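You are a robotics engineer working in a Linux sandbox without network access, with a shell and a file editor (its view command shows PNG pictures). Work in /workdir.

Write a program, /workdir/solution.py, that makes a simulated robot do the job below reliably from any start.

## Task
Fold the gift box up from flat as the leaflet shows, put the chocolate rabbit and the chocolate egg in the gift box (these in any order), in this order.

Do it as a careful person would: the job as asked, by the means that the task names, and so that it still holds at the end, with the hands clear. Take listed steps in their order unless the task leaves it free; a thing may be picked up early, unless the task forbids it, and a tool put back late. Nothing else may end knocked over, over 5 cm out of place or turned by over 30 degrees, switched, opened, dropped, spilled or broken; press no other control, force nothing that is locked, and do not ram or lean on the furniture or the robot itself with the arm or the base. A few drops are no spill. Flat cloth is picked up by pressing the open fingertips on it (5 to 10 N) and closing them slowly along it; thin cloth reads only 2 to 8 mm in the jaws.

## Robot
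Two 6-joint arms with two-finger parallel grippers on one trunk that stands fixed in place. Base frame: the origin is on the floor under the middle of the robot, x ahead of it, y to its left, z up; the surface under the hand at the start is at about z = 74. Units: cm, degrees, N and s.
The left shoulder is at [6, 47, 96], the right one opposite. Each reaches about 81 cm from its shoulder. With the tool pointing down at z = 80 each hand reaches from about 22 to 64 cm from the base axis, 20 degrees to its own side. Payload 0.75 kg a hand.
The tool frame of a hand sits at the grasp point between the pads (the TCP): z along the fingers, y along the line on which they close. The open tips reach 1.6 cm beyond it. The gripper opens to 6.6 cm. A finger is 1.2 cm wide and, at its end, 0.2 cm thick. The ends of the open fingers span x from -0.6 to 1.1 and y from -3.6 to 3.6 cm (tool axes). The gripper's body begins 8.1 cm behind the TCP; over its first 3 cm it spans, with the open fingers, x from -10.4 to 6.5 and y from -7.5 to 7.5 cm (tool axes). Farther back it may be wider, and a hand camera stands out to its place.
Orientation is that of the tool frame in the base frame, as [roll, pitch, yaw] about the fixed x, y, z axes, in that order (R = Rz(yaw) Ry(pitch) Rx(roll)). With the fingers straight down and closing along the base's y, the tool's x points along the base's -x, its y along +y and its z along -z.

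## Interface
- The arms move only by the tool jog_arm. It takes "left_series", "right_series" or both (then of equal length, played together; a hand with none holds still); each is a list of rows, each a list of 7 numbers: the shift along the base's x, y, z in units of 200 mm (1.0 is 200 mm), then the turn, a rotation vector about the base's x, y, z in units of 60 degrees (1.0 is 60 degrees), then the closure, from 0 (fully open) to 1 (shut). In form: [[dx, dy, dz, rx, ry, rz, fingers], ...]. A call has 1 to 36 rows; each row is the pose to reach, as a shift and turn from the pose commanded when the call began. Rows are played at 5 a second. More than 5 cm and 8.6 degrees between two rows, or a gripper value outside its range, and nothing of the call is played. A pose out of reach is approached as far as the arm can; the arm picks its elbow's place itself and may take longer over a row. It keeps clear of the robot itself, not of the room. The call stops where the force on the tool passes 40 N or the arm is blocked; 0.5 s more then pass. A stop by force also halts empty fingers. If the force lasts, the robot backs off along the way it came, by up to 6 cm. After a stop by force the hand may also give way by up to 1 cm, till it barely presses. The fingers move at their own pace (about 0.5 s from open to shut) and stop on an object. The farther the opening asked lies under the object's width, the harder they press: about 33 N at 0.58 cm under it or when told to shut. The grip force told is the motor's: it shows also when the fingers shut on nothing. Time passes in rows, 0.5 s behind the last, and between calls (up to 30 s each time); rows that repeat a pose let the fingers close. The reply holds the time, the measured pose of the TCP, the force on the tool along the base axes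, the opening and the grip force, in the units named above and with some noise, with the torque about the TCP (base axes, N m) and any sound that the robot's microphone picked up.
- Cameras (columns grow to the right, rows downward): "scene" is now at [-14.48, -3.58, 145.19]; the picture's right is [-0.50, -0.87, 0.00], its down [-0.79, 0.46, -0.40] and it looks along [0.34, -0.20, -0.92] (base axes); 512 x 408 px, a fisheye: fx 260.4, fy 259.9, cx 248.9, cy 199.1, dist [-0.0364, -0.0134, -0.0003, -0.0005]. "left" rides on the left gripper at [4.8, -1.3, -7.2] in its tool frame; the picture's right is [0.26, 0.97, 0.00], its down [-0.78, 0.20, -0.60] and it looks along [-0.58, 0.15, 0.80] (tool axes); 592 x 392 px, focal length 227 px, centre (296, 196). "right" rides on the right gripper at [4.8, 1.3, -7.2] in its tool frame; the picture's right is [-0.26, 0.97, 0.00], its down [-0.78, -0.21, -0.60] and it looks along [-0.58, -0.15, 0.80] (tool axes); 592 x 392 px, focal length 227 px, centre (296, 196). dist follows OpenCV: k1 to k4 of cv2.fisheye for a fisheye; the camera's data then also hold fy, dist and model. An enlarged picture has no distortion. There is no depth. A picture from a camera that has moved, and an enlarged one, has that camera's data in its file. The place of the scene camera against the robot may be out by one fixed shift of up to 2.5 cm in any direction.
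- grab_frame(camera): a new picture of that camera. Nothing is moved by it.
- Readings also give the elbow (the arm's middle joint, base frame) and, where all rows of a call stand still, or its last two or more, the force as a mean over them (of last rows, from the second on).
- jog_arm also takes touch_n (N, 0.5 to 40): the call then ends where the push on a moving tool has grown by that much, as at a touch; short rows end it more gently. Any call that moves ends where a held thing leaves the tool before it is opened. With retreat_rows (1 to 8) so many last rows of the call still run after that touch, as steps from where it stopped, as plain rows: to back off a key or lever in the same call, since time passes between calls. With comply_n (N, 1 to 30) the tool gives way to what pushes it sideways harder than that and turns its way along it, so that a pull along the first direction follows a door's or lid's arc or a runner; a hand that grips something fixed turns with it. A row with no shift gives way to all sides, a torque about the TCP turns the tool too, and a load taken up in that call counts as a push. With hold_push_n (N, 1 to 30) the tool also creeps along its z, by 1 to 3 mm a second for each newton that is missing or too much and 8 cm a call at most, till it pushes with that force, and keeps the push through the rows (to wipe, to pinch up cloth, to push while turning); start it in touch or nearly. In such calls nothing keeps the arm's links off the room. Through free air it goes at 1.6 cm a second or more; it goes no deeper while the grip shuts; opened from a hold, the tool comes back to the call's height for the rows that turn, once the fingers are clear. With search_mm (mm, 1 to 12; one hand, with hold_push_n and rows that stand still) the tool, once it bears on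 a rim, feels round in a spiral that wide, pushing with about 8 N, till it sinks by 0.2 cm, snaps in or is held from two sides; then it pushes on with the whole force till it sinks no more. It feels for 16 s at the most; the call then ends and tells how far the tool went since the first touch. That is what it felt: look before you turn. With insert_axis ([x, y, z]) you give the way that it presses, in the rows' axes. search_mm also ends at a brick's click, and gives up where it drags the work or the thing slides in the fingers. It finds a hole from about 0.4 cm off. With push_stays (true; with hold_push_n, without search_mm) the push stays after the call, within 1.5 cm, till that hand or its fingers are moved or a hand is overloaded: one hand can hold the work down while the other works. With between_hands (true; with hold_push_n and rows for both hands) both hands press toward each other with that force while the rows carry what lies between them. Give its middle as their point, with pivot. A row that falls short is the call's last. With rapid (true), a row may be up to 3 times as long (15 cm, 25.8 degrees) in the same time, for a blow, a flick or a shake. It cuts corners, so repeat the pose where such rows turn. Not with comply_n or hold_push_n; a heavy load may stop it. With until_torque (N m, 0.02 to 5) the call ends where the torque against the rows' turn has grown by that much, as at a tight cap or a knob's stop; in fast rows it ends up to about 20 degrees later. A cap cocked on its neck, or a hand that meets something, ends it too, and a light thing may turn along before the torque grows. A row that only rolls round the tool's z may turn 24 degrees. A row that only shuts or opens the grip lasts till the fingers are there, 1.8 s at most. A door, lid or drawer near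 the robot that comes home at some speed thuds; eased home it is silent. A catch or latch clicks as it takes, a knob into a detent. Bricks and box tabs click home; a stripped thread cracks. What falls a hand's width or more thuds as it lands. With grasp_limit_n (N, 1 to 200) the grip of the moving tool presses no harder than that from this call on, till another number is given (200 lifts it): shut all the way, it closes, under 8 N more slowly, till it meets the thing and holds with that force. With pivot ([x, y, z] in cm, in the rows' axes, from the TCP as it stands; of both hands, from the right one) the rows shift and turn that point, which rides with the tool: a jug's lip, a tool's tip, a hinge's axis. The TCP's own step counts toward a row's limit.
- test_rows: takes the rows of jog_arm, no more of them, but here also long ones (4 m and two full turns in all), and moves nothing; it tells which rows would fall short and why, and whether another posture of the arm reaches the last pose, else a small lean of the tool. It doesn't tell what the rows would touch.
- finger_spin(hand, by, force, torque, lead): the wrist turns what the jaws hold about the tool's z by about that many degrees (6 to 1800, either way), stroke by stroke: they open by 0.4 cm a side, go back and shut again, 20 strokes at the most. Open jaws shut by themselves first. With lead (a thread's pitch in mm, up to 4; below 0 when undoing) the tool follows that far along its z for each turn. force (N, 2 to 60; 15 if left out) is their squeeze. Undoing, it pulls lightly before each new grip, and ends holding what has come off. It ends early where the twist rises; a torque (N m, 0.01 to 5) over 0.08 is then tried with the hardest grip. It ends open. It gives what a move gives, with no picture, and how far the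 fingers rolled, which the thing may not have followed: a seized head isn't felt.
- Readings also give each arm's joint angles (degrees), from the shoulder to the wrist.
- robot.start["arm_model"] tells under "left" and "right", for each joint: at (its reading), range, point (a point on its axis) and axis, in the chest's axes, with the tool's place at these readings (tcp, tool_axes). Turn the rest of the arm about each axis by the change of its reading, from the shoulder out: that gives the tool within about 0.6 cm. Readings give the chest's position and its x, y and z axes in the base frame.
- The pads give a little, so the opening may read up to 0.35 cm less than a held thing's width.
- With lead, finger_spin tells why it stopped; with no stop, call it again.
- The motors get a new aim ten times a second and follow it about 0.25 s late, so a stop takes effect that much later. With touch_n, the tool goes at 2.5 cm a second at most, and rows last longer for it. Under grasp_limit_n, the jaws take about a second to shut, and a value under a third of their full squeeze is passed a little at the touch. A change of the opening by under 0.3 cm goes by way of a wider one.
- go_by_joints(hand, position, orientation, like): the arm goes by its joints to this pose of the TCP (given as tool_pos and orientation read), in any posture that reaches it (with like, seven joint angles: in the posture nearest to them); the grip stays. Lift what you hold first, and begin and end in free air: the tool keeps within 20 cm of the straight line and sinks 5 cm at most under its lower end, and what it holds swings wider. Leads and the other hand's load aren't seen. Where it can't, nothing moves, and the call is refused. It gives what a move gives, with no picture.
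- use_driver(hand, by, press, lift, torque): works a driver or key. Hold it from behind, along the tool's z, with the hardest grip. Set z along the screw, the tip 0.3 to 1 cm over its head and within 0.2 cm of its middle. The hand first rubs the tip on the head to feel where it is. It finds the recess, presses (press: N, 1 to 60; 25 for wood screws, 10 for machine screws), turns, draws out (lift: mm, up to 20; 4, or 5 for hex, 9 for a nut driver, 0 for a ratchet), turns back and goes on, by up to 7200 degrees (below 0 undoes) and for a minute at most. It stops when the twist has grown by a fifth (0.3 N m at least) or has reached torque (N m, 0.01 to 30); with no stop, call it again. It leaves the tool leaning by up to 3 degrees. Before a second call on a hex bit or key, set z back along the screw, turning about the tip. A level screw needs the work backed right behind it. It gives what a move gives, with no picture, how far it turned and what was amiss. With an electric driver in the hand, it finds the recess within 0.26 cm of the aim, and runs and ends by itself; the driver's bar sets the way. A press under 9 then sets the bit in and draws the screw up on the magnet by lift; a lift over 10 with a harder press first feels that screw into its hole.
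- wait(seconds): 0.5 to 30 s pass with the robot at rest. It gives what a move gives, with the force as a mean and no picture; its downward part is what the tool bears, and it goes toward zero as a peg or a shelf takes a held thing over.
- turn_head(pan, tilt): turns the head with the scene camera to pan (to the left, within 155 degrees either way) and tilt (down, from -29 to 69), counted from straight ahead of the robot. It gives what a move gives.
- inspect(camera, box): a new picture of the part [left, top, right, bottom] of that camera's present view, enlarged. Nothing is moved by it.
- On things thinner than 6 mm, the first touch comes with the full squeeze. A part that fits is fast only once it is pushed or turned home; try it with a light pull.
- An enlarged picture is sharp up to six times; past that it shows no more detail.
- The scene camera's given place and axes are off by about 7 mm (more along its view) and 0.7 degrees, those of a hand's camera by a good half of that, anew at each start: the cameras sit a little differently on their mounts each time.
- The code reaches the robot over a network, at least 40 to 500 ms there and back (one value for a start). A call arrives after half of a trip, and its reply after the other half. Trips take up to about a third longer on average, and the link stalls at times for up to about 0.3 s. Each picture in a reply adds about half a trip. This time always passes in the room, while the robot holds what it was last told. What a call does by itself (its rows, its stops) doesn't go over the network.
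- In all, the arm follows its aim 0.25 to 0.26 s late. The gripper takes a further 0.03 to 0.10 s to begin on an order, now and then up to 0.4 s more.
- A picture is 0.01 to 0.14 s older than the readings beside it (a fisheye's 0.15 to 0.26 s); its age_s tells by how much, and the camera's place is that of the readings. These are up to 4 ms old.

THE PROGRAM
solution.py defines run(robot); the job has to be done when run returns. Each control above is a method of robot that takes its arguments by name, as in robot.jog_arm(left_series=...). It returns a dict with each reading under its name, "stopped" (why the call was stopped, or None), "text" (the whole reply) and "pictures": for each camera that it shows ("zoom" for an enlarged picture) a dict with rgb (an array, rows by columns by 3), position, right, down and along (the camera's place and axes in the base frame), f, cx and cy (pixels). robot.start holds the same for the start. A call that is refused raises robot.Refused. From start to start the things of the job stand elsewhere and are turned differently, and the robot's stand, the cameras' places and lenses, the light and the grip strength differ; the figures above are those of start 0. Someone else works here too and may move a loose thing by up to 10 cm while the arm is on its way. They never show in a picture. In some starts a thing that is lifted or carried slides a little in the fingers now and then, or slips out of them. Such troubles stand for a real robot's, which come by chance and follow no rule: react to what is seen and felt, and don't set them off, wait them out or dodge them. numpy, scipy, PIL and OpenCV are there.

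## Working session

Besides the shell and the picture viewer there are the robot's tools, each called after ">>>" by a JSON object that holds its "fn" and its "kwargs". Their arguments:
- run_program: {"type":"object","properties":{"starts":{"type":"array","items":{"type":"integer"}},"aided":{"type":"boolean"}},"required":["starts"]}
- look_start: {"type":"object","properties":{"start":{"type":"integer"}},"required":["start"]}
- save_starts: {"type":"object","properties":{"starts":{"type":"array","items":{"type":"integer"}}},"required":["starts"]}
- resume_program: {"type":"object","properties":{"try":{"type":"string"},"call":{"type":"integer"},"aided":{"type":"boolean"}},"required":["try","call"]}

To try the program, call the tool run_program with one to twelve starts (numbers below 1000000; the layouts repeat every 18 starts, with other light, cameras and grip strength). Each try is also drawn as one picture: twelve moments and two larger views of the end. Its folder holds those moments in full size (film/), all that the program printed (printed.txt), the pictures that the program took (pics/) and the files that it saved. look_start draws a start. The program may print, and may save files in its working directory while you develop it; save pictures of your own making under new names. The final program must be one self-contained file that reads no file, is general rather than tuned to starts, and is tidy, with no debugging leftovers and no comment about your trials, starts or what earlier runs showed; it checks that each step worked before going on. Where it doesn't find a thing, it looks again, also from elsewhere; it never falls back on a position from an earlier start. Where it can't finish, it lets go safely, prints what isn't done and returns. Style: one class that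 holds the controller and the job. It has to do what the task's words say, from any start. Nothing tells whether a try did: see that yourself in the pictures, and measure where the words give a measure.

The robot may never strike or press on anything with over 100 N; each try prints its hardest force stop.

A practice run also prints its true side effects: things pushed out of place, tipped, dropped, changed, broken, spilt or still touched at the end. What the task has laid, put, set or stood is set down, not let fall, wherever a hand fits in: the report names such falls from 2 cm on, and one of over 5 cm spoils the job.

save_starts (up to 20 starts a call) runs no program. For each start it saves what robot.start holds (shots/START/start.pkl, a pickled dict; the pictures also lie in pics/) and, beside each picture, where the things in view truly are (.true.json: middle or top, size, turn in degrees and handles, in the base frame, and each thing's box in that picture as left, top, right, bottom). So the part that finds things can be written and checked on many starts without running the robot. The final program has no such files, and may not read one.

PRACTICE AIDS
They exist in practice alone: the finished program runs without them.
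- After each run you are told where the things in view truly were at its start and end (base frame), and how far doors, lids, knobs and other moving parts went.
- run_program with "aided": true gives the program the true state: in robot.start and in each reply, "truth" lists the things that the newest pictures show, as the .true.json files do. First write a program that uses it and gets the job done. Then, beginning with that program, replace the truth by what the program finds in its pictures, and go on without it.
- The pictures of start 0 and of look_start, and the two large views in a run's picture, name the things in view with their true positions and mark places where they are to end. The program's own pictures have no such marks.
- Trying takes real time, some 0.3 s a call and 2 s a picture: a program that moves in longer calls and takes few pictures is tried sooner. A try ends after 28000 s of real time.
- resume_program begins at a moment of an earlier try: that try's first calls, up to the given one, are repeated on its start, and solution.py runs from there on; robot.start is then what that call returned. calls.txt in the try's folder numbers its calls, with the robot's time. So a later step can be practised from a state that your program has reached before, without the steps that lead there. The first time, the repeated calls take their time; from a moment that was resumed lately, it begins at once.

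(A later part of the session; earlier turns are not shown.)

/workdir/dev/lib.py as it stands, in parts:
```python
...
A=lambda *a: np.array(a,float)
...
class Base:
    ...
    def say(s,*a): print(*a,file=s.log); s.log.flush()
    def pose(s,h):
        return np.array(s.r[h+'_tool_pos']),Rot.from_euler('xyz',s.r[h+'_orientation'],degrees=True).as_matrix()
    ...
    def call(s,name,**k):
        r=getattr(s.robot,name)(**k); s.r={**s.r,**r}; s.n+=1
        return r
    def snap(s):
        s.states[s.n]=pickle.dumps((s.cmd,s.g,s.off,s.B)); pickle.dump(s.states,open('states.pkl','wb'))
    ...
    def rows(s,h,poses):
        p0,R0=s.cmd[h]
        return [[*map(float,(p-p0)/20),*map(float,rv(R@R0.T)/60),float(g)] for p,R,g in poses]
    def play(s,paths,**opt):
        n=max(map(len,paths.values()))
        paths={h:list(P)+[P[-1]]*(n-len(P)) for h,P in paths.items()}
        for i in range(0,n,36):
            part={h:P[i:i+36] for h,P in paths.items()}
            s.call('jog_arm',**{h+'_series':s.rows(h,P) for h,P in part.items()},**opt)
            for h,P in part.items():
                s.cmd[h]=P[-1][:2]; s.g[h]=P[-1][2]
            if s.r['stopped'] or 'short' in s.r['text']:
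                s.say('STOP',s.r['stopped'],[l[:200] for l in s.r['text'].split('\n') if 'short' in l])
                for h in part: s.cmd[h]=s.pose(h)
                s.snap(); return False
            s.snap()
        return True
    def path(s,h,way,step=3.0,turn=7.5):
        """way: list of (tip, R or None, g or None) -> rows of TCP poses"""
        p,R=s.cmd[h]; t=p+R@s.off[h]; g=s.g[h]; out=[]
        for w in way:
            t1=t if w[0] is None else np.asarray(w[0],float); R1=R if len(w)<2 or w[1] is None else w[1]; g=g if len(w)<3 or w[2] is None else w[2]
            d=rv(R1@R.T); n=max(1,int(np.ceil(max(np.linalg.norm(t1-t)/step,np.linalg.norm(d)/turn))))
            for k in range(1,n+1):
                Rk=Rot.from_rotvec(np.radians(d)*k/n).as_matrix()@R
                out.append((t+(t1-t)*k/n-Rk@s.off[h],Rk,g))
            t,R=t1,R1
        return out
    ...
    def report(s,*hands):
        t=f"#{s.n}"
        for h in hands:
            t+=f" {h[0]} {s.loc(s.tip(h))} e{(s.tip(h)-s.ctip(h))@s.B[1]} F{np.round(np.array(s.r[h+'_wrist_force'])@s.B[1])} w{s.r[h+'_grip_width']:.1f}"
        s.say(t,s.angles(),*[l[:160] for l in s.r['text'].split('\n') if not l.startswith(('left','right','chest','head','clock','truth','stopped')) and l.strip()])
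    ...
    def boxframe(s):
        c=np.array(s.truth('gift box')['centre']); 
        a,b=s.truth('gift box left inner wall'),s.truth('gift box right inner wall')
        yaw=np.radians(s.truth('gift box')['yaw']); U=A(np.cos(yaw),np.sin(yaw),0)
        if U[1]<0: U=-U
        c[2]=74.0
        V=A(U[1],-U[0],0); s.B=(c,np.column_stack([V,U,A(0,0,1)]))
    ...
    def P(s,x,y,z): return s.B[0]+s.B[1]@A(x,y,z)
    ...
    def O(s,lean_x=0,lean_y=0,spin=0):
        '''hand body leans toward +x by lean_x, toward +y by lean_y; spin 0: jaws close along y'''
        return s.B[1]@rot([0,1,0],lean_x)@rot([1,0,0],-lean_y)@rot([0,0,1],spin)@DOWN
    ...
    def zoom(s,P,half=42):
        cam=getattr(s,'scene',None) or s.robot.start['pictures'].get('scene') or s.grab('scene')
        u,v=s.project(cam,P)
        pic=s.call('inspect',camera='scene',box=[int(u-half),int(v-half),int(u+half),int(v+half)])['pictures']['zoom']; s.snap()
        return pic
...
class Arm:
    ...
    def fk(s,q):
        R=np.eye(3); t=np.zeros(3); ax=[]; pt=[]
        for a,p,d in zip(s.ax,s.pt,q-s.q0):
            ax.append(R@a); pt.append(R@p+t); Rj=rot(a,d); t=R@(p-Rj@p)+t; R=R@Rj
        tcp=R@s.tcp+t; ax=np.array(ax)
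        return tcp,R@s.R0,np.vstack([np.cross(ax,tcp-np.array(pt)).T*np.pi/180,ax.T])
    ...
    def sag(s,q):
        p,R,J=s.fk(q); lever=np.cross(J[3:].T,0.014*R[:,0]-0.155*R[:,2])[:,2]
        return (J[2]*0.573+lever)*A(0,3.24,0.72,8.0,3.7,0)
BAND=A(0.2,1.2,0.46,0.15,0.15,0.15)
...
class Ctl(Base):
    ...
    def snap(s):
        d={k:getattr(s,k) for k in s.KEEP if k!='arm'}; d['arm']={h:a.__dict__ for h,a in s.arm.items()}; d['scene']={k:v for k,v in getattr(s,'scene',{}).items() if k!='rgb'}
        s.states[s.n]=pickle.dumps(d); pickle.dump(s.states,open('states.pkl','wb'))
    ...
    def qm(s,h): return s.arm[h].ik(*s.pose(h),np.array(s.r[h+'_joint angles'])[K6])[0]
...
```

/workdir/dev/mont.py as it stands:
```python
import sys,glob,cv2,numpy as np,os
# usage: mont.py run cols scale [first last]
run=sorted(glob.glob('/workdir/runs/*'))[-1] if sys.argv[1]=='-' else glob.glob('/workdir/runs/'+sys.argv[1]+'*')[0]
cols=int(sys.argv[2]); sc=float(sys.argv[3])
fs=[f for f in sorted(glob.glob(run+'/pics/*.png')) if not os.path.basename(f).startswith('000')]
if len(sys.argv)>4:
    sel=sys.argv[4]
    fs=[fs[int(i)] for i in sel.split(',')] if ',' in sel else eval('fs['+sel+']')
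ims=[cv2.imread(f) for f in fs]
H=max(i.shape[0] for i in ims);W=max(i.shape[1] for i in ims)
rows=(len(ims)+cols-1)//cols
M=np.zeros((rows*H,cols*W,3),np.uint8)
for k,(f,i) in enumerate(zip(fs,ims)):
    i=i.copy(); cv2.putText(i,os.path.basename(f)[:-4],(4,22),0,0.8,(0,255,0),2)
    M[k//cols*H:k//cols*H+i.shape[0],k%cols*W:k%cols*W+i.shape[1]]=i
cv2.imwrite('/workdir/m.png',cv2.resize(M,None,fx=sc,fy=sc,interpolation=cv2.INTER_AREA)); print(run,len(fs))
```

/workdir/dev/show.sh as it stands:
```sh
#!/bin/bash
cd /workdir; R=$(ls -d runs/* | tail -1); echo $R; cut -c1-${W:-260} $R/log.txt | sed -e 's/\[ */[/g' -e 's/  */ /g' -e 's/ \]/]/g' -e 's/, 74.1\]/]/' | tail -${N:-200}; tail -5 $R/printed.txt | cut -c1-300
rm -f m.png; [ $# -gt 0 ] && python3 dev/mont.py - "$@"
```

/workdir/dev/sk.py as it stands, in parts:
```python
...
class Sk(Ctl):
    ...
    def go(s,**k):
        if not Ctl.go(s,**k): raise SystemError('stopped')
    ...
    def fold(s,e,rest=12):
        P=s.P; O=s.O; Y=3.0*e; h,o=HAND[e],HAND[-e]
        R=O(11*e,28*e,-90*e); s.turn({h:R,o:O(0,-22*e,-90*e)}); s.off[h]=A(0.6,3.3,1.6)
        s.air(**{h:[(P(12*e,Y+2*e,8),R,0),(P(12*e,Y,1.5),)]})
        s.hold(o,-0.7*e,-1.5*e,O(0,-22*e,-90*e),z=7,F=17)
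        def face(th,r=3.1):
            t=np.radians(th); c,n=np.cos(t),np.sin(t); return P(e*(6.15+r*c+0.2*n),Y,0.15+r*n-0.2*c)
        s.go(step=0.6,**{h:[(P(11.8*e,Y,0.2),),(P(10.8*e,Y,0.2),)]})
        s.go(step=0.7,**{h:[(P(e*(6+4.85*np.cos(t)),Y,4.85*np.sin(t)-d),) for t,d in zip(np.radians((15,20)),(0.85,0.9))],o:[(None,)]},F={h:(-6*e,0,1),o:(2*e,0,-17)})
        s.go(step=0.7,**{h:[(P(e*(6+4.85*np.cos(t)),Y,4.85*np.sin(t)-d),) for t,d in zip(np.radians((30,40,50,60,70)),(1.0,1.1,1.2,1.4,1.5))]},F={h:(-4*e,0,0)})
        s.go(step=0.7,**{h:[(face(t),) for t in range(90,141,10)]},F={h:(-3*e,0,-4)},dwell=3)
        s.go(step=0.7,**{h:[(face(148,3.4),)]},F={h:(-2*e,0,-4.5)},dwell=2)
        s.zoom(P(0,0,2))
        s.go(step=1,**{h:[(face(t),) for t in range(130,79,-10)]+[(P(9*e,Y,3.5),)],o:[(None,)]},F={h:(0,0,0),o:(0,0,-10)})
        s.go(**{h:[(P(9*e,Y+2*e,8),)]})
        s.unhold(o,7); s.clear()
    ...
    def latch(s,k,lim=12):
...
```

```bash
cd /workdir; W=200 N=62 dev/show.sh 3 0.8
```

```text
runs/051_start0
#140 l [0.1 12. 11.1] e[0.1 -0. 0.1] F[-10. 11. -1.] w4.5 r [0.2 -12.2 11.3] e[0.2 -0.2 0.3] F[12. 10. -4.] w0.0 box[37.3, 4.4]-87.0,0 BW=71 FW=71 LFE=83 RFE=86
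#141 l [-0. 20.7 1.4] e[-0. 0.1 -0.1] F[3. -3. 6.] w3.3 
#142 r [-0.1 -5. 1.6] e[-0.1 -0. 0.1] F[1. 1. 5.] w0.0 
#143 r [-0.1 -5. 0.5] e[-0.1 0. 0.2] F[-13. -13. 7.] w0.0 box[37.5, 4.6]-87.0,0 RFE=80
#144 r [-0.1 -5. 0.4] e[-0.1 0. 0.1] F[10. 12. 23.] w0.0 box[37.5, 4.7]-87.0,0
#145 r [-0.1 -5. 0.5] e[-0.1 0. 0.2] F[2. 4. 15.] w0.0 
#146 l [-0.1 20.8 -0.] e[-0.1 0.2 -0.] F[0. 1. 9.] w3.3 box[37.5, 4.6]-87.0,0
#147 l [0.1 19.5 0.] e[0.1 0.3 0.1] F[-12. 19. 12.] w3.4 
#148 l [0.1 19.3 0.] e[0.1 0.1 -0.] F[2. 7. -10.] w3.4 box[37.5, 4.5]-87.0,0
#149 l [0.2 18.9 2.5] e[0.2 0.1 0.1] F[-2. 11. -10.] w3.4 box[37.5, 4.4]-88.0,0 LIW=10 LOW=5 LWT=11
#150 l [0.2 17.6 3.4] e[0.2 0.1 0.1] F[-10. 15. 4.] w3.3 LIW=19 LOW=2 LWT=28
#151 l [-0. 15.3 2.] e[-0. 0.1 0.1] F[-10. 12. 6.] w3.3 LIW=16 LOW=9 LWT=42
#153 l [0. 15.2 1.9] e[0. 0.1 0.] F[12. -10. -10.] w2.4 LBE=84 LOW=12 LWT=40
#154 l [-0. 15.2 1.9] e[-0. 0.1 0.] F[11. -12. -9.] w1.6 
#155 l [-0. 15. 2.] e[-0. -0.1 0.1] F[13. -12. -9.] w0.7 
#156 l [-0.1 14.5 2.1] e[-0.1 -0.3 0.2] F[10. -12. -3.] w0.2 box[37.5, 4.5]-87.0,0 LIW=24 LWT=42
#157 l [-0.2 14.8 0.9] e[-0.2 -0.2 -0.3] F[1. -11. 7.] w0.2 box[37.4, 4.5]-87.0,0 LIW=40 LOW=-0 LWT=38
#158 l [-0.3 14.7 0.9] e[-0.3 0. -0.4] F[-8. 7. 6.] w0.2 LIW=62 LWT=34
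#159 l [-0.3 14.6 0.8] e[-0.3 0.2 -0.3] F[-10. 13. 8.] w0.2 LIW=80
#161 l [-0.2 13.7 3.8] e[-0.2 0. -0.1] F[6. -10. -13.] w0.2 box[37.5, 4.5, 74.2]-87.0,1 LIW=53 LOW=31 LWT=27
#162 l [-0.1 11.8 5.9] e[-0.1 0.2 -0.] F[-13. 18. -1.] w0.2 box[37.5, 4.6, 74.5]-87.0,2 LIW=33 LOW=58 LWT=19 ROW=2
#163 l [-0.1 10.2 6.6] e[-0.1 0.1 0.1] F[-15. 21. -2.] w0.2 box[37.6, 4.6, 74.5]-88.0,2 LIW=20 LOW=76 LWT=14
#165 l [-0.2 12.6 5.2] e[-0.2 -0. -0.3] F[12. -18. -11.] w0.2 box[37.5, 4.5, 74.3]-87.0,1 LIW=34 LOW=50
#166 l [0. 12.6 5.5] e[0. -0. 0.1] F[12. -15. -6.] w2.6 box[37.5, 4.5]-87.0,0 LOW=39 LWT=16
#167 l [0.1 18. 11.1] e[0.1 0. 0.1] F[12. -9. -5.] w2.6 
#169 l [-0. 17.2 5.7] e[-0. -0.1 -0.2] F[-9. 7. 7.] w4.6 
#170 l [0.1 12.7 5.8] e[0.1 -0.1 0.] F[-9. 8. 6.] w4.6 LIW=51 LOW=48 LWT=25
#171 l [0.1 10.4 5.9] e[0.1 0.1 0.1] F[-10. 9. 6.] w4.6 LOW=65
#172 l [0.1 8.9 5.9] e[0.1 0.1 0.1] F[-10. 11. 5.] w4.6 LOW=74
#173 l [0.1 7.9 5.8] e[0.1 0.1 0.] F[-10. 11. 5.] w4.6 LBE=88 LFE=88 LIW=45 LOW=87 LWT=22
#175 l [0.1 7.8 5.1] e[0.1 0. 0.1] F[-9. 10. 7.] w4.6 LIW=53 LWT=25
#176 l [0.1 7.7 4.5] e[0.1 -0. 0.2] F[-8. 10. 8.] w4.4 LFE=91 LIW=61 LOW=88 LWT=30
#177 l [0.1 7.5 4.1] e[0.1 -0.2 0.5] F[-12. 10. 8.] w4.1 LFE=98 LIW=71 LOW=93 LWT=26
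#179 l [0.2 7.6 3.8] e[0.2 -0.3 0.7] F[-11. 11. 12.] w3.9 LFE=92 LIW=94 LOW=91 LWT=16
#180 l [0.3 7.7 3.7] e[0.3 -0.4 1.2] F[-12. 14. 18.] w3.4 BW=72 LIW=101 LWT=13
#181 l [0.3 7.8 3.7] e[0.3 -0.5 1.7] F[-15. 18. 22.] w3.0 FW=74 LIW=106 LWT=15
#182 l [0.3 7.9 3.6] e[0.3 -0.7 1.8] F[-15. 18. 22.] w2.9 BW=75 LIW=108 LWT=18
#183 l [0.4 8. 3.2] e[0.4 -0.9 2.4] F[-3. -0. 28.] w2.8 box[37.5, 4.4]-87.0,0 BW=77 FW=77 LWT=28
STOP None ["left hand out of reach, approached as far as the arm can: row 1 (row 1: the arm can't take that pose from this posture; short by 0.0 cm and 3.0 degrees)"]
#184 l [0.4 8. 3.1] e[0. 0. 0.] F[3. -4. 3.] w2.6 LWT=30
ERR stopped
/workdir/runs/051_start0 6
```

View /workdir/m.png

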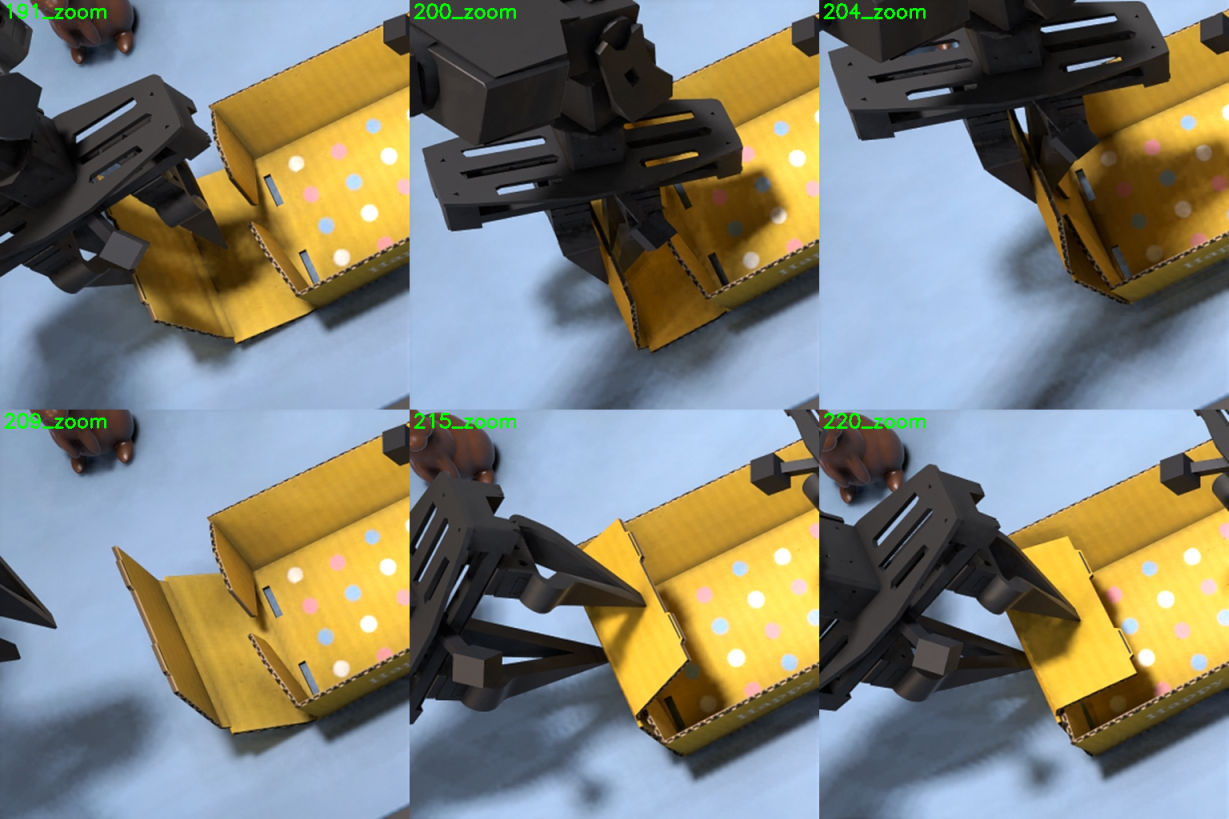

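```bash
cd /workdir; cat > dev/e7.py <<'E'
def run(robot):
    s=Sk(robot,('051',176)); s.boxframe(); P=s.P; O=s.O; k=1; h='left'
    def Q(y,z,lean,w):
        l=np.radians(lean); return (P(0,k*(y+w/2*np.cos(l)),z-w/2*np.sin(l)),O(0,lean*k,0),1-w/6.6)
    def T(y,z,lean,yo=9.8): return Q(y,z,lean,(yo-y)/np.cos(np.radians(lean)))
    try:
        for y,z,l in ((5.7,4.6,28),(5.7,3.9,24),(5.7,3.2,20),(5.8,2.6,17),(6.1,2.0,14),(6.6,1.6,10),(7.2,1.3,5),(7.7,1.3,0)):
            s.go(step=0.6,turn=3,dwell=1,**{h:[T(y,z,l)]}); s.say('    f',s.r['left_finger_force'])
        s.zoom(P(0,9*k,4),30)
        s.latch(1)
    except SystemError as e: s.say('ERR',e)
E
cat dev/lib.py dev/sk.py dev/e7.py > solution.py
```

```text
(no output)
```

>>> {"fn": "resume_program", "kwargs": {"try": "051_start0", "call": 176, "aided": true}}

```text
start 0: the program ran to its end; ended at 347 s after 3 calls; force stops 0; side effects: favour is still touched; favour left side is still touched; favour left inner is still touched; picture: runs/052_start0/film.png
truly, at the start (base frame, cm): gift box middle [39.7, -4.1, 74.1], turned -96.0 degrees; chocolate rabbit middle [58.6, 19.6, 77.9], turned 77.0 degrees; gift box inside top [40.1, -4.1, 74.3], turned -96.0 degrees; chocolate egg middle [34.7, -43.0, 75.5], turned 110.0 degrees; gift box left front ear middle [32.5, 8.4, 74.1], turned to 0.0 degrees (shut 90.0, open 0.0); gift box left wall top middle [41.2, 10.3, 74.1], turned to 0.0 degrees (shut 90.0, open 0.0); gift box left outer wall middle [40.9, 7.6, 74.1], turned to 0.0 degrees (shut 90.0, open 0.0); gift box left inner wall middle [41.5, 13.0, 74.1], turned to 0.0 degrees (shut 90.0, open 0.0); gift box right inner wall middle [37.8, -21.1, 74.1], turned to 0.0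 degrees (shut 90.0, open 0.0); gift box right wall top middle [38.1, -18.5, 74.1], turned to 0.0 degrees (shut 90.0, open 0.0); gift box front wall middle [31.1, -3.2, 74.1], turned to 0.0 degrees (shut 90.0, open 0.0); gift box right back ear middle [46.8, -16.6, 74.1], turned to 0.0 degrees (shut 90.0, open 0.0); gift box left back ear middle [49.3, 6.7, 74.1], turned to 0.0 degrees (shut 90.0, open 0.0); gift box right outer wall middle [38.4, -15.7, 74.1], turned to 0.0 degrees (shut 90.0, open 0.0); gift box right front ear middle [30.0, -14.8, 74.1], turned to 0.0 degrees (shut 90.0, open 0.0); gift box back wall middle [48.2, -5.0, 74.1], turned to -0.0 degrees (shut 90.0, open 0.0)
truly, at the end (base frame, cm): gift box middle [37.5, 4.5, 74.1], turned -87.0 degrees; chocolate rabbit middle [58.6, 19.6, 77.9], turned 77.0 degrees; gift box inside top [37.9, 4.5, 74.3], turned -87.0 degrees; chocolate egg middle [34.7, -43.0, 75.5], turned 110.0 degrees; gift box left inner wall middle [37.2, 11.6, 78.7], turned to 94.9 degrees (shut 90.0, open 0.0); gift box left wall top middle [37.1, 13.8, 79.3], turned to 18.9 degrees (shut 90.0, open 0.0); gift box left outer wall middle [37.1, 13.9, 76.6], turned to 88.7 degrees (shut 90.0, open 0.0); gift box left front ear middle [32.8, 13.3, 77.2], turned to 89.1 degrees (shut 90.0, open 0.0); gift box right front ear middle [33.6, -5.2, 77.1], turned to 78.9 degrees (shut 90.0, open 0.0); gift box right outer wall middle [38.1, -7.2, 74.2], turned to 1.0 degrees (shut 90.0, open 0.0); gift box right back ear middle [42.4, -5.2, 77.1], turned to 68.5 degrees (shut 90.0, open 0.0); gift box front wall middle [30.6, 4.2, 76.4], turned to 71.9 degrees (shut 90.0, open 0.0); gift box right wall top middle [38.2, -10.0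, 74.2], turned to 0.6 degrees (shut 90.0, open 0.0); gift box back wall middle [44.4, 4.8, 76.4], turned to 71.9 degrees (shut 90.0, open 0.0); gift box right inner wall middle [38.3, -12.6, 74.3], turned to -0.0 degrees (shut 90.0, open 0.0); leaflet middle [69.3, -11.6, 87.3], turned -99.0 degrees
truly, parts that move: gift box left front ear turns from 90 (shut) to 0 (open) degrees: 0 at the start, 0 to 95.3 on the way, 89.1 at the end; gift box left wall top turns from 90 (shut) to 0 (open) degrees: 0 at the start, 0 to 42.1 on the way, 18.9 at the end; gift box left outer wall turns from 90 (shut) to 0 (open) degrees: 0 at the start, -0.1 to 92.1 on the way, 88.7 at the end; gift box left inner wall turns from 90 (shut) to 0 (open) degrees: 0 at the start, -0.1 to 94.9 on the way, 94.9 at the end; gift box right inner wall turns from 90 (shut) to 0 (open) degrees: 0 at the start, 0 to 0 on the way, -0 at the end; gift box right wall top turns from 90 (shut) to 0 (open) degrees: 0 at the start, 0 to 0.7 on the way, 0.6 at the end; gift box front wall turns from 90 (shut) to 0 (open) degrees: 0 at the start, 0 to 71.9 on the way, 71.9 at the end; gift box right back ear turns from 90 (shut) to 0 (open) degrees: 0 at the start, 0 to 68.5 on the way, 68.5 at the end
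```

```bash
cd /workdir; W=200 N=62 dev/show.sh
```

```text
runs/052_start0
#177 l [0. 7.5 4.] e[0. -0.3 0.5] F[-10. 9. 7.] w4.7 box[37.5, 4.5]-87.0,0 BW=70 FW=71 LFE=94 LIW=72 LOW=90 LWT=27 RFE=79
 f 1.0
#178 l [0.1 7.3 3.7] e[0.1 -0.5 0.7] F[-12. 10. 10.] w4.5 LFE=95 LIW=82 LOW=92 LWT=22
 f 1.6
STOP stopped in row 3 (left hand): the held thing left the tool; the commanded pose is now the measured one []
#179 l [0.2 7.3 3.3] e[0. 0. 0.] F[-2. -0. -0.] w4.6 LFE=89 LIW=94 LOW=89 LWT=19
ERR stopped
```

```bash
cd /workdir; python3 - <<'E'
t=open('dev/lib.py').read()
a=t.index("    def play(s,paths,**opt):"); b=t.index("    def path(s,h,way")
t=t[:a]+'''    def play(s,paths,**opt):
        import re
        n=max(map(len,paths.values()))
        paths={h:list(P)+[P[-1]]*(n-len(P)) for h,P in paths.items()}
        i=0; again=0
        while i<n:
            part={h:P[i:i+36] for h,P in paths.items()}
            s.call('jog_arm',**{h+'_series':s.rows(h,P) for h,P in part.items()},**opt)
            if s.r['stopped'] and 'held thing' in s.r['stopped'] and again<4:
                again+=1; s.say('  (slip stop)')
                for h in s.cmd:
                    if h not in paths: paths[h]=[(*s.cmd[h],s.g[h])]*n
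                    s.cmd[h]=s.pose(h)
                i+=max(0,int(re.search(r'row (\\d+)',s.r['stopped']).group(1))-2); continue
            for h,P in part.items():
                s.cmd[h]=P[-1][:2]; s.g[h]=P[-1][2]
            if s.r['stopped'] or 'short' in s.r['text']:
                s.say('STOP',s.r['stopped'],[l[:200] for l in s.r['text'].split('\\n') if 'short' in l])
                for h in part: s.cmd[h]=s.pose(h)
                s.snap(); return False
            s.snap(); i+=36
        return True
'''+t[b:]
open('dev/lib.py','w').write(t)
E
sed -i "s/; s.say('    f',s.r\['left_finger_force'\])//" dev/e7.py
cat dev/lib.py dev/sk.py dev/e7.py > solution.py
```

```text
(no output)
```

>>> {"fn": "resume_program", "kwargs": {"try": "051_start0", "call": 176, "aided": true}}

```text
start 0: the program ran to its end; ended at 383 s after 20 calls; force stops 0; side effects: favour is still touched; picture: runs/053_start0/film.png
truly, at the start (base frame, cm): gift box middle [39.7, -4.1, 74.1], turned -96.0 degrees; chocolate rabbit middle [58.6, 19.6, 77.9], turned 77.0 degrees; gift box inside top [40.1, -4.1, 74.3], turned -96.0 degrees; chocolate egg middle [34.7, -43.0, 75.5], turned 110.0 degrees; gift box left front ear middle [32.5, 8.4, 74.1], turned to 0.0 degrees (shut 90.0, open 0.0); gift box left wall top middle [41.2, 10.3, 74.1], turned to 0.0 degrees (shut 90.0, open 0.0); gift box left outer wall middle [40.9, 7.6, 74.1], turned to 0.0 degrees (shut 90.0, open 0.0); gift box left inner wall middle [41.5, 13.0, 74.1], turned to 0.0 degrees (shut 90.0, open 0.0); gift box right inner wall middle [37.8, -21.1, 74.1], turned to 0.0 degrees (shut 90.0, open 0.0); gift box right wall top middle [38.1, -18.5, 74.1], turned to 0.0 degrees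 (shut 90.0, open 0.0); gift box front wall middle [31.1, -3.2, 74.1], turned to 0.0 degrees (shut 90.0, open 0.0); gift box right back ear middle [46.8, -16.6, 74.1], turned to 0.0 degrees (shut 90.0, open 0.0); gift box left back ear middle [49.3, 6.7, 74.1], turned to 0.0 degrees (shut 90.0, open 0.0); gift box right outer wall middle [38.4, -15.7, 74.1], turned to 0.0 degrees (shut 90.0, open 0.0); gift box right front ear middle [30.0, -14.8, 74.1], turned to 0.0 degrees (shut 90.0, open 0.0); gift box back wall middle [48.2, -5.0, 74.1], turned to -0.0 degrees (shut 90.0, open 0.0)
truly, at the end (base frame, cm): gift box middle [37.6, 4.4, 74.1], turned -88.0 degrees; chocolate rabbit middle [58.6, 19.6, 77.9], turned 77.0 degrees; gift box inside top [38.0, 4.4, 74.3], turned -88.0 degrees; chocolate egg middle [34.7, -43.0, 75.5], turned 110.0 degrees; gift box right front ear middle [33.6, -5.3, 77.2], turned to 78.9 degrees (shut 90.0, open 0.0); gift box right outer wall middle [38.0, -7.4, 74.2], turned to 0.8 degrees (shut 90.0, open 0.0); gift box right back ear middle [42.5, -5.5, 77.1], turned to 68.6 degrees (shut 90.0, open 0.0); gift box left inner wall middle [37.3, 14.8, 79.8], turned to 71.6 degrees (shut 90.0, open 0.0); gift box front wall middle [30.7, 4.1, 76.4], turned to 71.3 degrees (shut 90.0, open 0.0); gift box right wall top middle [38.1, -10.1, 74.2], turned to 0.6 degrees (shut 90.0, open 0.0); gift box left wall top middle [37.2, 16.7, 78.3], turned to 24.8 degrees (shut 90.0, open 0.0); gift box back wall middle [44.6, 4.6, 76.4], turned to 70.7 degrees (shut 90.0, open 0.0); gift box left front ear middle [33.0, 13.5, 77.2], turned to 83.3 degrees (shut 90.0, open 0.0); gift box left outer wall middle [37.3, 15.2, 76.1], turned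 to 52.0 degrees (shut 90.0, open 0.0); gift box right inner wall middle [38.2, -12.8, 74.3], turned to -0.0 degrees (shut 90.0, open 0.0); leaflet middle [69.3, -11.6, 87.3], turned -99.0 degrees
truly, parts that move: gift box left front ear turns from 90 (shut) to 0 (open) degrees: 0 at the start, 0 to 95.3 on the way, 83.3 at the end; gift box left wall top turns from 90 (shut) to 0 (open) degrees: 0 at the start, 0 to 46.1 on the way, 24.8 at the end; gift box left outer wall turns from 90 (shut) to 0 (open) degrees: 0 at the start, 0 to 92.1 on the way, 52 at the end; gift box left inner wall turns from 90 (shut) to 0 (open) degrees: 0 at the start, 0 to 121.8 on the way, 71.6 at the end; gift box right inner wall turns from 90 (shut) to 0 (open) degrees: 0 at the start, 0 to 0 on the way, -0 at the end; gift box right wall top turns from 90 (shut) to 0 (open) degrees: 0 at the start, 0 to 0.6 on the way, 0.6 at the end; gift box front wall turns from 90 (shut) to 0 (open) degrees: 0 at the start, 0 to 81.8 on the way, 71.3 at the end; gift box right back ear turns from 90 (shut) to 0 (open) degrees: 0 at the start, 0 to 68.6 on the way, 68.6 at the end
```

```bash
cd /workdir; W=200 N=62 dev/show.sh
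```

```text
runs/053_start0
#177 l [0. 7.5 4.] e[0. -0.2 0.5] F[-10. 10. 8.] w4.7 box[37.5, 4.5]-87.0,0 BW=70 FW=71 LFE=93 LIW=73 LOW=90 LWT=27 RBE=68 RFE=79
#178 l [0.1 7.3 3.7] e[0.1 -0.4 0.7] F[-12. 10. 10.] w4.5 LFE=95 LIW=82 LOW=92 LWT=22
#179 l [0.2 7.2 3.5] e[0.2 -0.5 1.1] F[-14. 12. 14.] w4.4 LIW=88
 (slip stop)
#181 l [0.4 7.3 3.] e[0.4 -0.5 1.] F[-2. 3. 6.] w4.3 box[37.6, 4.5]-88.0,0 BW=73 FW=73 LFE=89 LIW=101 LOW=89 LWT=18
#182 l [0.4 7.5 3.] e[0.4 -0.5 1.4] F[-11. 12. 8.] w3.9 LWT=21
#183 l [0.4 7.6 2.9] e[0.4 -0.6 1.6] F[-11. 14. 11.] w3.5 BW=75 FW=75 LIW=106 LWT=22
#184 l [0.5 7.8 2.9] e[0.5 -0.7 1.7] F[-10. 13. 10.] w3.0 box[37.6, 4.4]-88.0,0 LIW=109 LWT=26
#185 l [0.4 8. 2.8] e[0.4 -0.8 1.5] F[-10. 11. 7.] w2.6 BW=78 FW=78 LIW=112 LWT=30
#187 l [0.5 8.2 2.6] e[0.5 -0.7 1.8] F[5. -8. 16.] w2.2 BW=80 FW=80 LWT=39
#188 l [0.4 8.2 2.5] e[0.4 -0.7 1.7] F[-1. 1. 2.] w2.3 LIW=115
#189 l [0.3 8.2 3.1] e[0.3 -0.5 1.1] F[6. -6. -11.] w2.3 LIW=112 LWT=34
#190 l [0.4 8.5 2.5] e[0.4 -0.4 1.7] F[-2. 1. 14.] w1.5 BW=81 FW=81 LIW=121 LWT=45
#191 l [0.5 8.6 2.4] e[0.5 -0.3 1.6] F[6. -5. -0.] w2.3 LIW=117 LWT=42
#192 l [0.3 8.2 3.] e[0.3 -0.5 1.] F[3. -3. -9.] w2.3 LIW=110 LWT=37
#193 l [0.4 8.6 2.5] e[0.4 -0.3 1.7] F[-4. 4. 14.] w1.3 box[37.7, 4.4]-88.0,0 LIW=122 LWT=46
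#194 l [0.5 8.6 2.4] e[0.5 -0.3 1.6] F[5. -5. 0.] w2.4 LIW=117 LWT=43
#195 l [0.4 8.2 3.1] e[0.4 -0.5 1.1] F[-1. 1. -10.] w2.4 LIW=109 LWT=38
#196 l [0.3 8.3 11.2] e[0.3 -0.4 1.2] F[2. -2. -10.] w2.2 box[37.6, 4.4]-88.0,0 BW=71 FW=71 LFE=83 LIW=72 LOW=52 LWT=25
```

```bash
cd /workdir; python3 - <<'E'
t=open('dev/lib.py').read()
t=t.replace("""                    s.cmd[h]=s.pose(h)
                i+=""","""                    q=s.qm(h); s.cmd[h]=s.arm[h].fk(q+s.arm[h].sag(q)+BAND*A(0,0.35,0,0,0,0))[:2]
                i+=""")
open('dev/lib.py','w').write(t)
E
cat dev/lib.py dev/sk.py dev/e7.py > solution.py
```

```text
(no output)
```

>>> {"fn": "resume_program", "kwargs": {"try": "051_start0", "call": 176, "aided": true}}

```text
start 0: the program ran to its end; ended at 382 s after 20 calls; force stops 0; side effects: favour is still touched; favour right front ear is still touched; picture: runs/054_start0/film.png
truly, at the start (base frame, cm): gift box middle [39.7, -4.1, 74.1], turned -96.0 degrees; chocolate rabbit middle [58.6, 19.6, 77.9], turned 77.0 degrees; gift box inside top [40.1, -4.1, 74.3], turned -96.0 degrees; chocolate egg middle [34.7, -43.0, 75.5], turned 110.0 degrees; gift box left front ear middle [32.5, 8.4, 74.1], turned to 0.0 degrees (shut 90.0, open 0.0); gift box left wall top middle [41.2, 10.3, 74.1], turned to 0.0 degrees (shut 90.0, open 0.0); gift box left outer wall middle [40.9, 7.6, 74.1], turned to 0.0 degrees (shut 90.0, open 0.0); gift box left inner wall middle [41.5, 13.0, 74.1], turned to 0.0 degrees (shut 90.0, open 0.0); gift box right inner wall middle [37.8, -21.1, 74.1], turned to 0.0 degrees (shut 90.0, open 0.0); gift box right wall top middle [38.1, -18.5, 74.1], turned to 0.0 degrees (shut 90.0, open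 0.0); gift box front wall middle [31.1, -3.2, 74.1], turned to 0.0 degrees (shut 90.0, open 0.0); gift box right back ear middle [46.8, -16.6, 74.1], turned to 0.0 degrees (shut 90.0, open 0.0); gift box left back ear middle [49.3, 6.7, 74.1], turned to 0.0 degrees (shut 90.0, open 0.0); gift box right outer wall middle [38.4, -15.7, 74.1], turned to 0.0 degrees (shut 90.0, open 0.0); gift box right front ear middle [30.0, -14.8, 74.1], turned to 0.0 degrees (shut 90.0, open 0.0); gift box back wall middle [48.2, -5.0, 74.1], turned to -0.0 degrees (shut 90.0, open 0.0)
truly, at the end (base frame, cm): gift box middle [37.2, 4.8, 74.1], turned -87.0 degrees; chocolate rabbit middle [58.6, 19.6, 77.9], turned 77.0 degrees; gift box inside top [37.6, 4.9, 74.3], turned -87.0 degrees; chocolate egg middle [34.7, -43.0, 75.5], turned 110.0 degrees; gift box right front ear middle [33.5, -5.0, 77.1], turned to 77.6 degrees (shut 90.0, open 0.0); gift box right outer wall middle [37.9, -6.9, 74.2], turned to 0.8 degrees (shut 90.0, open 0.0); gift box right back ear middle [42.4, -4.8, 77.1], turned to 68.6 degrees (shut 90.0, open 0.0); gift box left inner wall middle [36.6, 15.2, 79.8], turned to 72.1 degrees (shut 90.0, open 0.0); gift box right wall top middle [38.1, -9.6, 74.2], turned to 0.6 degrees (shut 90.0, open 0.0); gift box front wall middle [30.4, 4.4, 76.5], turned to 72.2 degrees (shut 90.0, open 0.0); gift box left wall top middle [36.5, 17.2, 78.3], turned to 26.0 degrees (shut 90.0, open 0.0); gift box back wall middle [44.2, 5.2, 76.4], turned to 70.7 degrees (shut 90.0, open 0.0); gift box left front ear middle [32.4, 13.9, 77.1], turned to 83.3 degrees (shut 90.0, open 0.0); gift box left outer wall middle [36.6, 15.6, 76.0], turned to 51.7 degrees (shut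 90.0, open 0.0); gift box right inner wall middle [38.3, -12.3, 74.3], turned to -0.0 degrees (shut 90.0, open 0.0); leaflet middle [69.3, -11.6, 87.3], turned -99.0 degrees
truly, parts that move: gift box left front ear turns from 90 (shut) to 0 (open) degrees: 0 at the start, 0 to 95.3 on the way, 83.3 at the end; gift box left wall top turns from 90 (shut) to 0 (open) degrees: 0 at the start, 0 to 51.8 on the way, 26 at the end; gift box left outer wall turns from 90 (shut) to 0 (open) degrees: 0 at the start, 0 to 92.1 on the way, 51.7 at the end; gift box left inner wall turns from 90 (shut) to 0 (open) degrees: 0 at the start, 0 to 122.6 on the way, 72.1 at the end; gift box right inner wall turns from 90 (shut) to 0 (open) degrees: 0 at the start, 0 to 0 on the way, -0 at the end; gift box right wall top turns from 90 (shut) to 0 (open) degrees: 0 at the start, 0 to 0.6 on the way, 0.6 at the end; gift box front wall turns from 90 (shut) to 0 (open) degrees: 0 at the start, 0 to 82.1 on the way, 72.2 at the end; gift box right back ear turns from 90 (shut) to 0 (open) degrees: 0 at the start, 0 to 68.6 on the way, 68.6 at the end
```

```bash
cd /workdir; W=200 N=62 dev/show.sh
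```

```text
runs/054_start0
#177 l [0. 7.5 4.] e[0. -0.3 0.5] F[-10. 9. 7.] w4.7 box[37.5, 4.5]-87.0,0 BW=70 FW=71 LFE=94 LIW=72 LOW=90 LWT=27 RBE=68 RFE=79
#178 l [0.1 7.3 3.7] e[0.1 -0.5 0.7] F[-12. 10. 10.] w4.5 LFE=95 LIW=82 LOW=92 LWT=22
 (slip stop)
#180 l [0.3 7.3 3.3] e[0.3 -0.4 0.8] F[2. 0. 12.] w4.5 BW=72 LFE=89 LIW=94 LOW=89 LWT=20
#181 l [0.2 7.3 2.8] e[0.2 -0.5 0.8] F[-6. 3. 7.] w4.9 box[37.5, 4.7]-87.0,0 FW=73
#182 l [0.2 7.3 2.5] e[0.2 -0.7 1.] F[-9. 7. 11.] w4.6 LIW=108 LWT=8
#183 l [0.2 7.4 2.4] e[0.2 -0.8 1.1] F[-8. 6. 9.] w4.3 BW=74 LIW=112
#184 l [0.2 7.5 2.2] e[0.2 -1. 1.] F[-6. 2. 6.] w4.1 FW=75 LWT=13
#185 l [0. 7.7 2.] e[0. -1.1 0.7] F[-7. 3. 1.] w3.8 box[37.4, 4.7]-87.0,0 BW=76 LWT=18
#187 l [0. 7.8 1.7] e[0. -1.1 0.9] F[5. -13. 7.] w3.7 FW=77 LWT=23
#188 l [0. 7.8 1.6] e[0. -1.1 0.8] F[-5. 5. 0.] w3.6 box[37.4, 4.8]-87.0,0 BW=78 LWT=25
#189 l [-0.2 7.9 2.] e[-0.2 -0.8 -0.] F[10. -18. -16.] w3.6 box[37.2, 4.8, 74.3]-86.0,1
#190 l [-0.4 8.3 1.3] e[-0.4 -0.6 0.5] F[-4. -5. 3.] w3.2 box[37.1, 4.9]-86.0,0 FW=79 LIW=115 LWT=30
#191 l [-0.4 8.4 1.2] e[-0.4 -0.5 0.4] F[5. -7. 1.] w3.0 BW=80
#192 l [-0.4 8.4 1.7] e[-0.4 -0.3 -0.3] F[-3. -1. -16.] w2.8 box[37.1, 4.9, 74.4]-86.0,2 LIW=118 LWT=34 ROW=2
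#193 l [-0.1 9.1 1.] e[-0.1 0.2 0.2] F[-7. 7. 7.] w1.2 box[37.2, 4.9]-87.0,0 BW=82 FW=82 LIW=123 LOW=90 LWT=51
#194 l [-0.1 9.2 1.] e[-0.1 0.3 0.2] F[6. -7. -0.] w2.3 LIW=119 LWT=48
#195 l [0. 8.6 2.1] e[0. -0.1 0.1] F[-1. 3. -5.] w2.3 LIW=115 LWT=40
#196 l [0.1 8.6 10.5] e[0.1 -0.1 0.5] F[-2. 1. -9.] w2.3 box[37.2, 4.8]-87.0,0 BW=71 FW=72 LFE=83 LIW=72 LOW=52 LWT=26
```

```bash
cd /workdir
python3 - <<'E'
t=open('dev/sk.py').read()
t=t.replace("""        s.zoom(P(0,0,2))
        s.go(step=1,**{h:[(face(t),) for t in range(130,79,-10)]""","""        for i in range(s.X.get('waits',0)): s.call('wait',seconds=30); s.snap(); s.report(h)
        for i in range(s.X.get('reps',0)):
            s.go(step=1,**{h:[(face(t),) for t in range(130,59,-10)]},F={h:(0,0,0)},dwell=2)
            s.go(step=1,**{h:[(face(t),) for t in range(70,141,10)]},F={h:(-3*e,0,-4)})
            s.go(step=0.7,**{h:[(face(148,3.4),)]},F={h:(-2*e,0,-4.5)},dwell=2)
        s.go(step=1,**{h:[(face(t),) for t in range(130,79,-10)]""")
open('dev/sk.py','w').write(t)
E
cat > dev/e7.py <<'E'
def run(robot):
    s=Sk(robot,('032',43)); s.boxframe(); P=s.P; O=s.O
    try:
        s.X['waits']=2; s.fold(-1); s.X['waits']=0; s.X['reps']=3; s.fold(1)
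    except SystemError as e: s.say('ERR',e)
E
cat dev/lib.py dev/sk.py dev/e7.py > solution.py
```

```text
(no output)
```

>>> {"fn": "resume_program", "kwargs": {"try": "032_start0", "call": 43, "aided": true}}

```text
start 0: the program ran to its end; ended at 242 s after 43 calls; force stops 0; side effects: none; picture: runs/055_start0/film.png
truly, at the start (base frame, cm): gift box middle [39.7, -4.1, 74.1], turned -96.0 degrees; chocolate rabbit middle [58.6, 19.6, 77.9], turned 77.0 degrees; gift box inside top [40.1, -4.1, 74.3], turned -96.0 degrees; chocolate egg middle [34.7, -43.0, 75.5], turned 110.0 degrees; gift box left front ear middle [32.5, 8.4, 74.1], turned to 0.0 degrees (shut 90.0, open 0.0); gift box left wall top middle [41.2, 10.3, 74.1], turned to 0.0 degrees (shut 90.0, open 0.0); gift box left outer wall middle [40.9, 7.6, 74.1], turned to 0.0 degrees (shut 90.0, open 0.0); gift box left inner wall middle [41.5, 13.0, 74.1], turned to 0.0 degrees (shut 90.0, open 0.0); gift box right inner wall middle [37.8, -21.1, 74.1], turned to 0.0 degrees (shut 90.0, open 0.0); gift box right wall top middle [38.1, -18.5, 74.1], turned to 0.0 degrees (shut 90.0, open 0.0); gift box front wall middle [31.1, -3.2, 74.1], turned to 0.0 degrees (shut 90.0, open 0.0); gift box right back ear middle [46.8, -16.6, 74.1], turned to 0.0 degrees (shut 90.0, open 0.0); gift box left back ear middle [49.3, 6.7, 74.1], turned to 0.0 degrees (shut 90.0, open 0.0); gift box right outer wall middle [38.4, -15.7, 74.1], turned to 0.0 degrees (shut 90.0, open 0.0); gift box right front ear middle [30.0, -14.8, 74.1], turned to 0.0 degrees (shut 90.0, open 0.0); gift box back wall middle [48.2, -5.0, 74.1], turned to -0.0 degrees (shut 90.0, open 0.0)
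truly, at the end (base frame, cm): gift box middle [37.2, 4.5, 74.1], turned -87.0 degrees; chocolate rabbit middle [58.6, 19.6, 77.9], turned 77.0 degrees; gift box inside top [37.6, 4.5, 74.3], turned -87.0 degrees; chocolate egg middle [34.7, -43.0, 75.5], turned 110.0 degrees; gift box left back ear middle [43.2, 16.5, 76.4], turned to -1.2 degrees (shut 90.0, open 0.0); gift box right front ear middle [31.4, -7.5, 76.4], turned to -1.0 degrees (shut 90.0, open 0.0); gift box right outer wall middle [37.8, -7.3, 74.2], turned to 0.1 degrees (shut 90.0, open 0.0); gift box right back ear middle [44.4, -6.9, 76.4], turned to -1.2 degrees (shut 90.0, open 0.0); gift box right wall top middle [38.0, -10.0, 74.2], turned to 0.7 degrees (shut 90.0, open 0.0); gift box left outer wall middle [36.6, 16.2, 74.2], turned to 0.0 degrees (shut 90.0, open 0.0); gift box left front ear middle [30.2, 15.8, 76.4], turned to -1.0 degrees (shut 90.0, open 0.0); gift box left wall top middle [36.5, 19.0, 74.2], turned to 0.2 degrees (shut 90.0, open 0.0); gift box right inner wall middle [38.1, -12.7, 74.2], turned to -0.0 degrees (shut 90.0, open 0.0); gift box back wall middle [43.8, 4.8, 76.5], turned to 80.0 degrees (shut 90.0, open 0.0); gift box left inner wall middle [36.4, 21.6, 74.2], turned to -0.0 degrees (shut 90.0, open 0.0); gift box front wall middle [30.8, 4.2, 76.6], turned to 83.3 degrees (shut 90.0, open 0.0)
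truly, parts that move: gift box left front ear turns from 90 (shut) to 0 (open) degrees: 0 at the start, -11.3 to 0.1 on the way, -1 at the end; gift box left wall top turns from 90 (shut) to 0 (open) degrees: 0 at the start, 0 to 0.3 on the way, 0.2 at the end; gift box left outer wall turns from 90 (shut) to 0 (open) degrees: 0 at the start, 0 to 1.9 on the way, 0 at the end; gift box left inner wall turns from 90 (shut) to 0 (open) degrees: 0 at the start, 0 to 0 on the way, -0 at the end; gift box right inner wall turns from 90 (shut) to 0 (open) degrees: 0 at the start, 0 to 0 on the way, -0 at the end; gift box right wall top turns from 90 (shut) to 0 (open) degrees: 0 at the start, 0 to 1 on the way, 0.7 at the end; gift box front wall turns from 90 (shut) to 0 (open) degrees: 0 at the start, 0 to 139.9 on the way, 83.3 at the end; gift box right back ear turns from 90 (shut) to 0 (open) degrees: 0 at the start, -2.9 to 0.1 on the way, -1.2 at the end
```

```bash
cd /workdir; W=200 N=62 dev/show.sh | grep -E "=|ERR|STOP|gap|lick"
```

```text
#44 l [0. 10. 11.1] e[0. -0. 0.1] F[14. -10. -4.] w0.0 r [0.2 -10.1 11.2] e[0.2 -0.1 0.2] F[14. 14. -4.] w6.6 box[37.0, 4.3]-89.0,0 BW=12 FW=14
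#51 r [-10.1 -3. 0.9] e[0.4 -0. 0.2] F[-7. -1. -9.] w6.6 l [0.5 1.4 0.3] e[-0.2 -0.1 -0.] F[6. -6. 14.] w0.0 FW=20
#52 r [-7.9 -2.8 3.1] e[-0.2 0.2 0.] F[-18. -16. 6.] w6.6 box[37.2, 4.3]-89.0,0 FW=60
#53 r [-4.1 -2.7 2.4] e[-0.2 0.3 0.1] F[-13. -7. 8.] w6.6 FW=134
#54 r [-4. -2.7 2.3] e[-0.6 0.3 0.2] F[-13. -7. 12.] w6.6 FW=137 LFE=-4 RFE=-4
#55 r [-3.9 -2.6 2.2] e[-0.5 0.4 0.1] F[-7. -0. 11.] w6.6 box[37.2, 4.3]-88.0,0 FW=140 LFE=-11 RFE=-11
#57 r [-8.9 -3. 3.6] e[0.1 -0. 0.1] F[10. 15. -8.] w6.6 l [0.6 1.6 0.3] e[-0.1 0.1 0.] F[-6. 5. 8.] w0.0 FW=83 LFE=-1 RFE=-1
#69 l [10.5 3.1 0.8] e[-0. 0.1 0.1] F[23. -12. -9.] w6.6 r [-0.7 -1.4 0.5] e[-0. 0.1 0.2] F[-0. 4. 15.] w0.0 box[37.3, 4.5]-88.0,0 BW=20
#70 l [8.1 3.2 3.5] e[0.5 0.2 0.5] F[23. -10. -3.] w6.6 box[37.3, 4.6]-87.0,0 BW=64
#71 l [3.9 3.1 2.6] e[0. 0.1 0.3] F[17. -10. -0.] w6.6 box[37.3, 4.5]-87.0,0 BW=135
#72 l [3.9 3.1 2.6] e[0.5 0.1 0.5] F[18. -11. -0.] w6.6 LBE=-3 RBE=-3
#73 l [8. 3.1 2.6] e[0.1 0.1 -0.2] F[-16. 11. 4.] w6.6 BW=76 LBE=-1 RBE=-1
#74 l [4.3 3.3 2.3] e[0.4 0.3 -0.] F[21. -11. -3.] w6.6 BW=135
#75 l [4.1 3.4 2.3] e[0.8 0.4 0.2] F[23. -12. -4.] w6.6 box[37.2, 4.5]-87.0,0 LBE=-3 RBE=-3
#76 l [7.9 3.2 2.5] e[-0. 0.2 -0.2] F[-14. 10. 4.] w6.6 BW=79 LBE=-1 RBE=-1
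#77 l [4.2 3.3 2.3] e[0.3 0.3 -0.] F[19. -9. -4.] w6.6 BW=135
#79 l [8.1 3. 2.5] e[0.2 0. -0.2] F[3. -3. 2.] w6.6 BW=80
#80 l [4.1 3.3 2.3] e[0.2 0.3 0.] F[19. -9. -3.] w6.6 BW=135
#81 l [4. 3.3 2.4] e[0.6 0.3 0.3] F[18. -9. -4.] w6.6 LBE=-3 RBE=-3
#82 l [9.1 3.2 3.4] e[0.1 0.2 -0.1] F[-17. 11. 3.] w6.6 r [-0.8 -1.4 0.5] e[-0.1 0.1 0.2] F[8. 14. 7.] w0.0 BW=80 LBE=-1 RBE=-1
```

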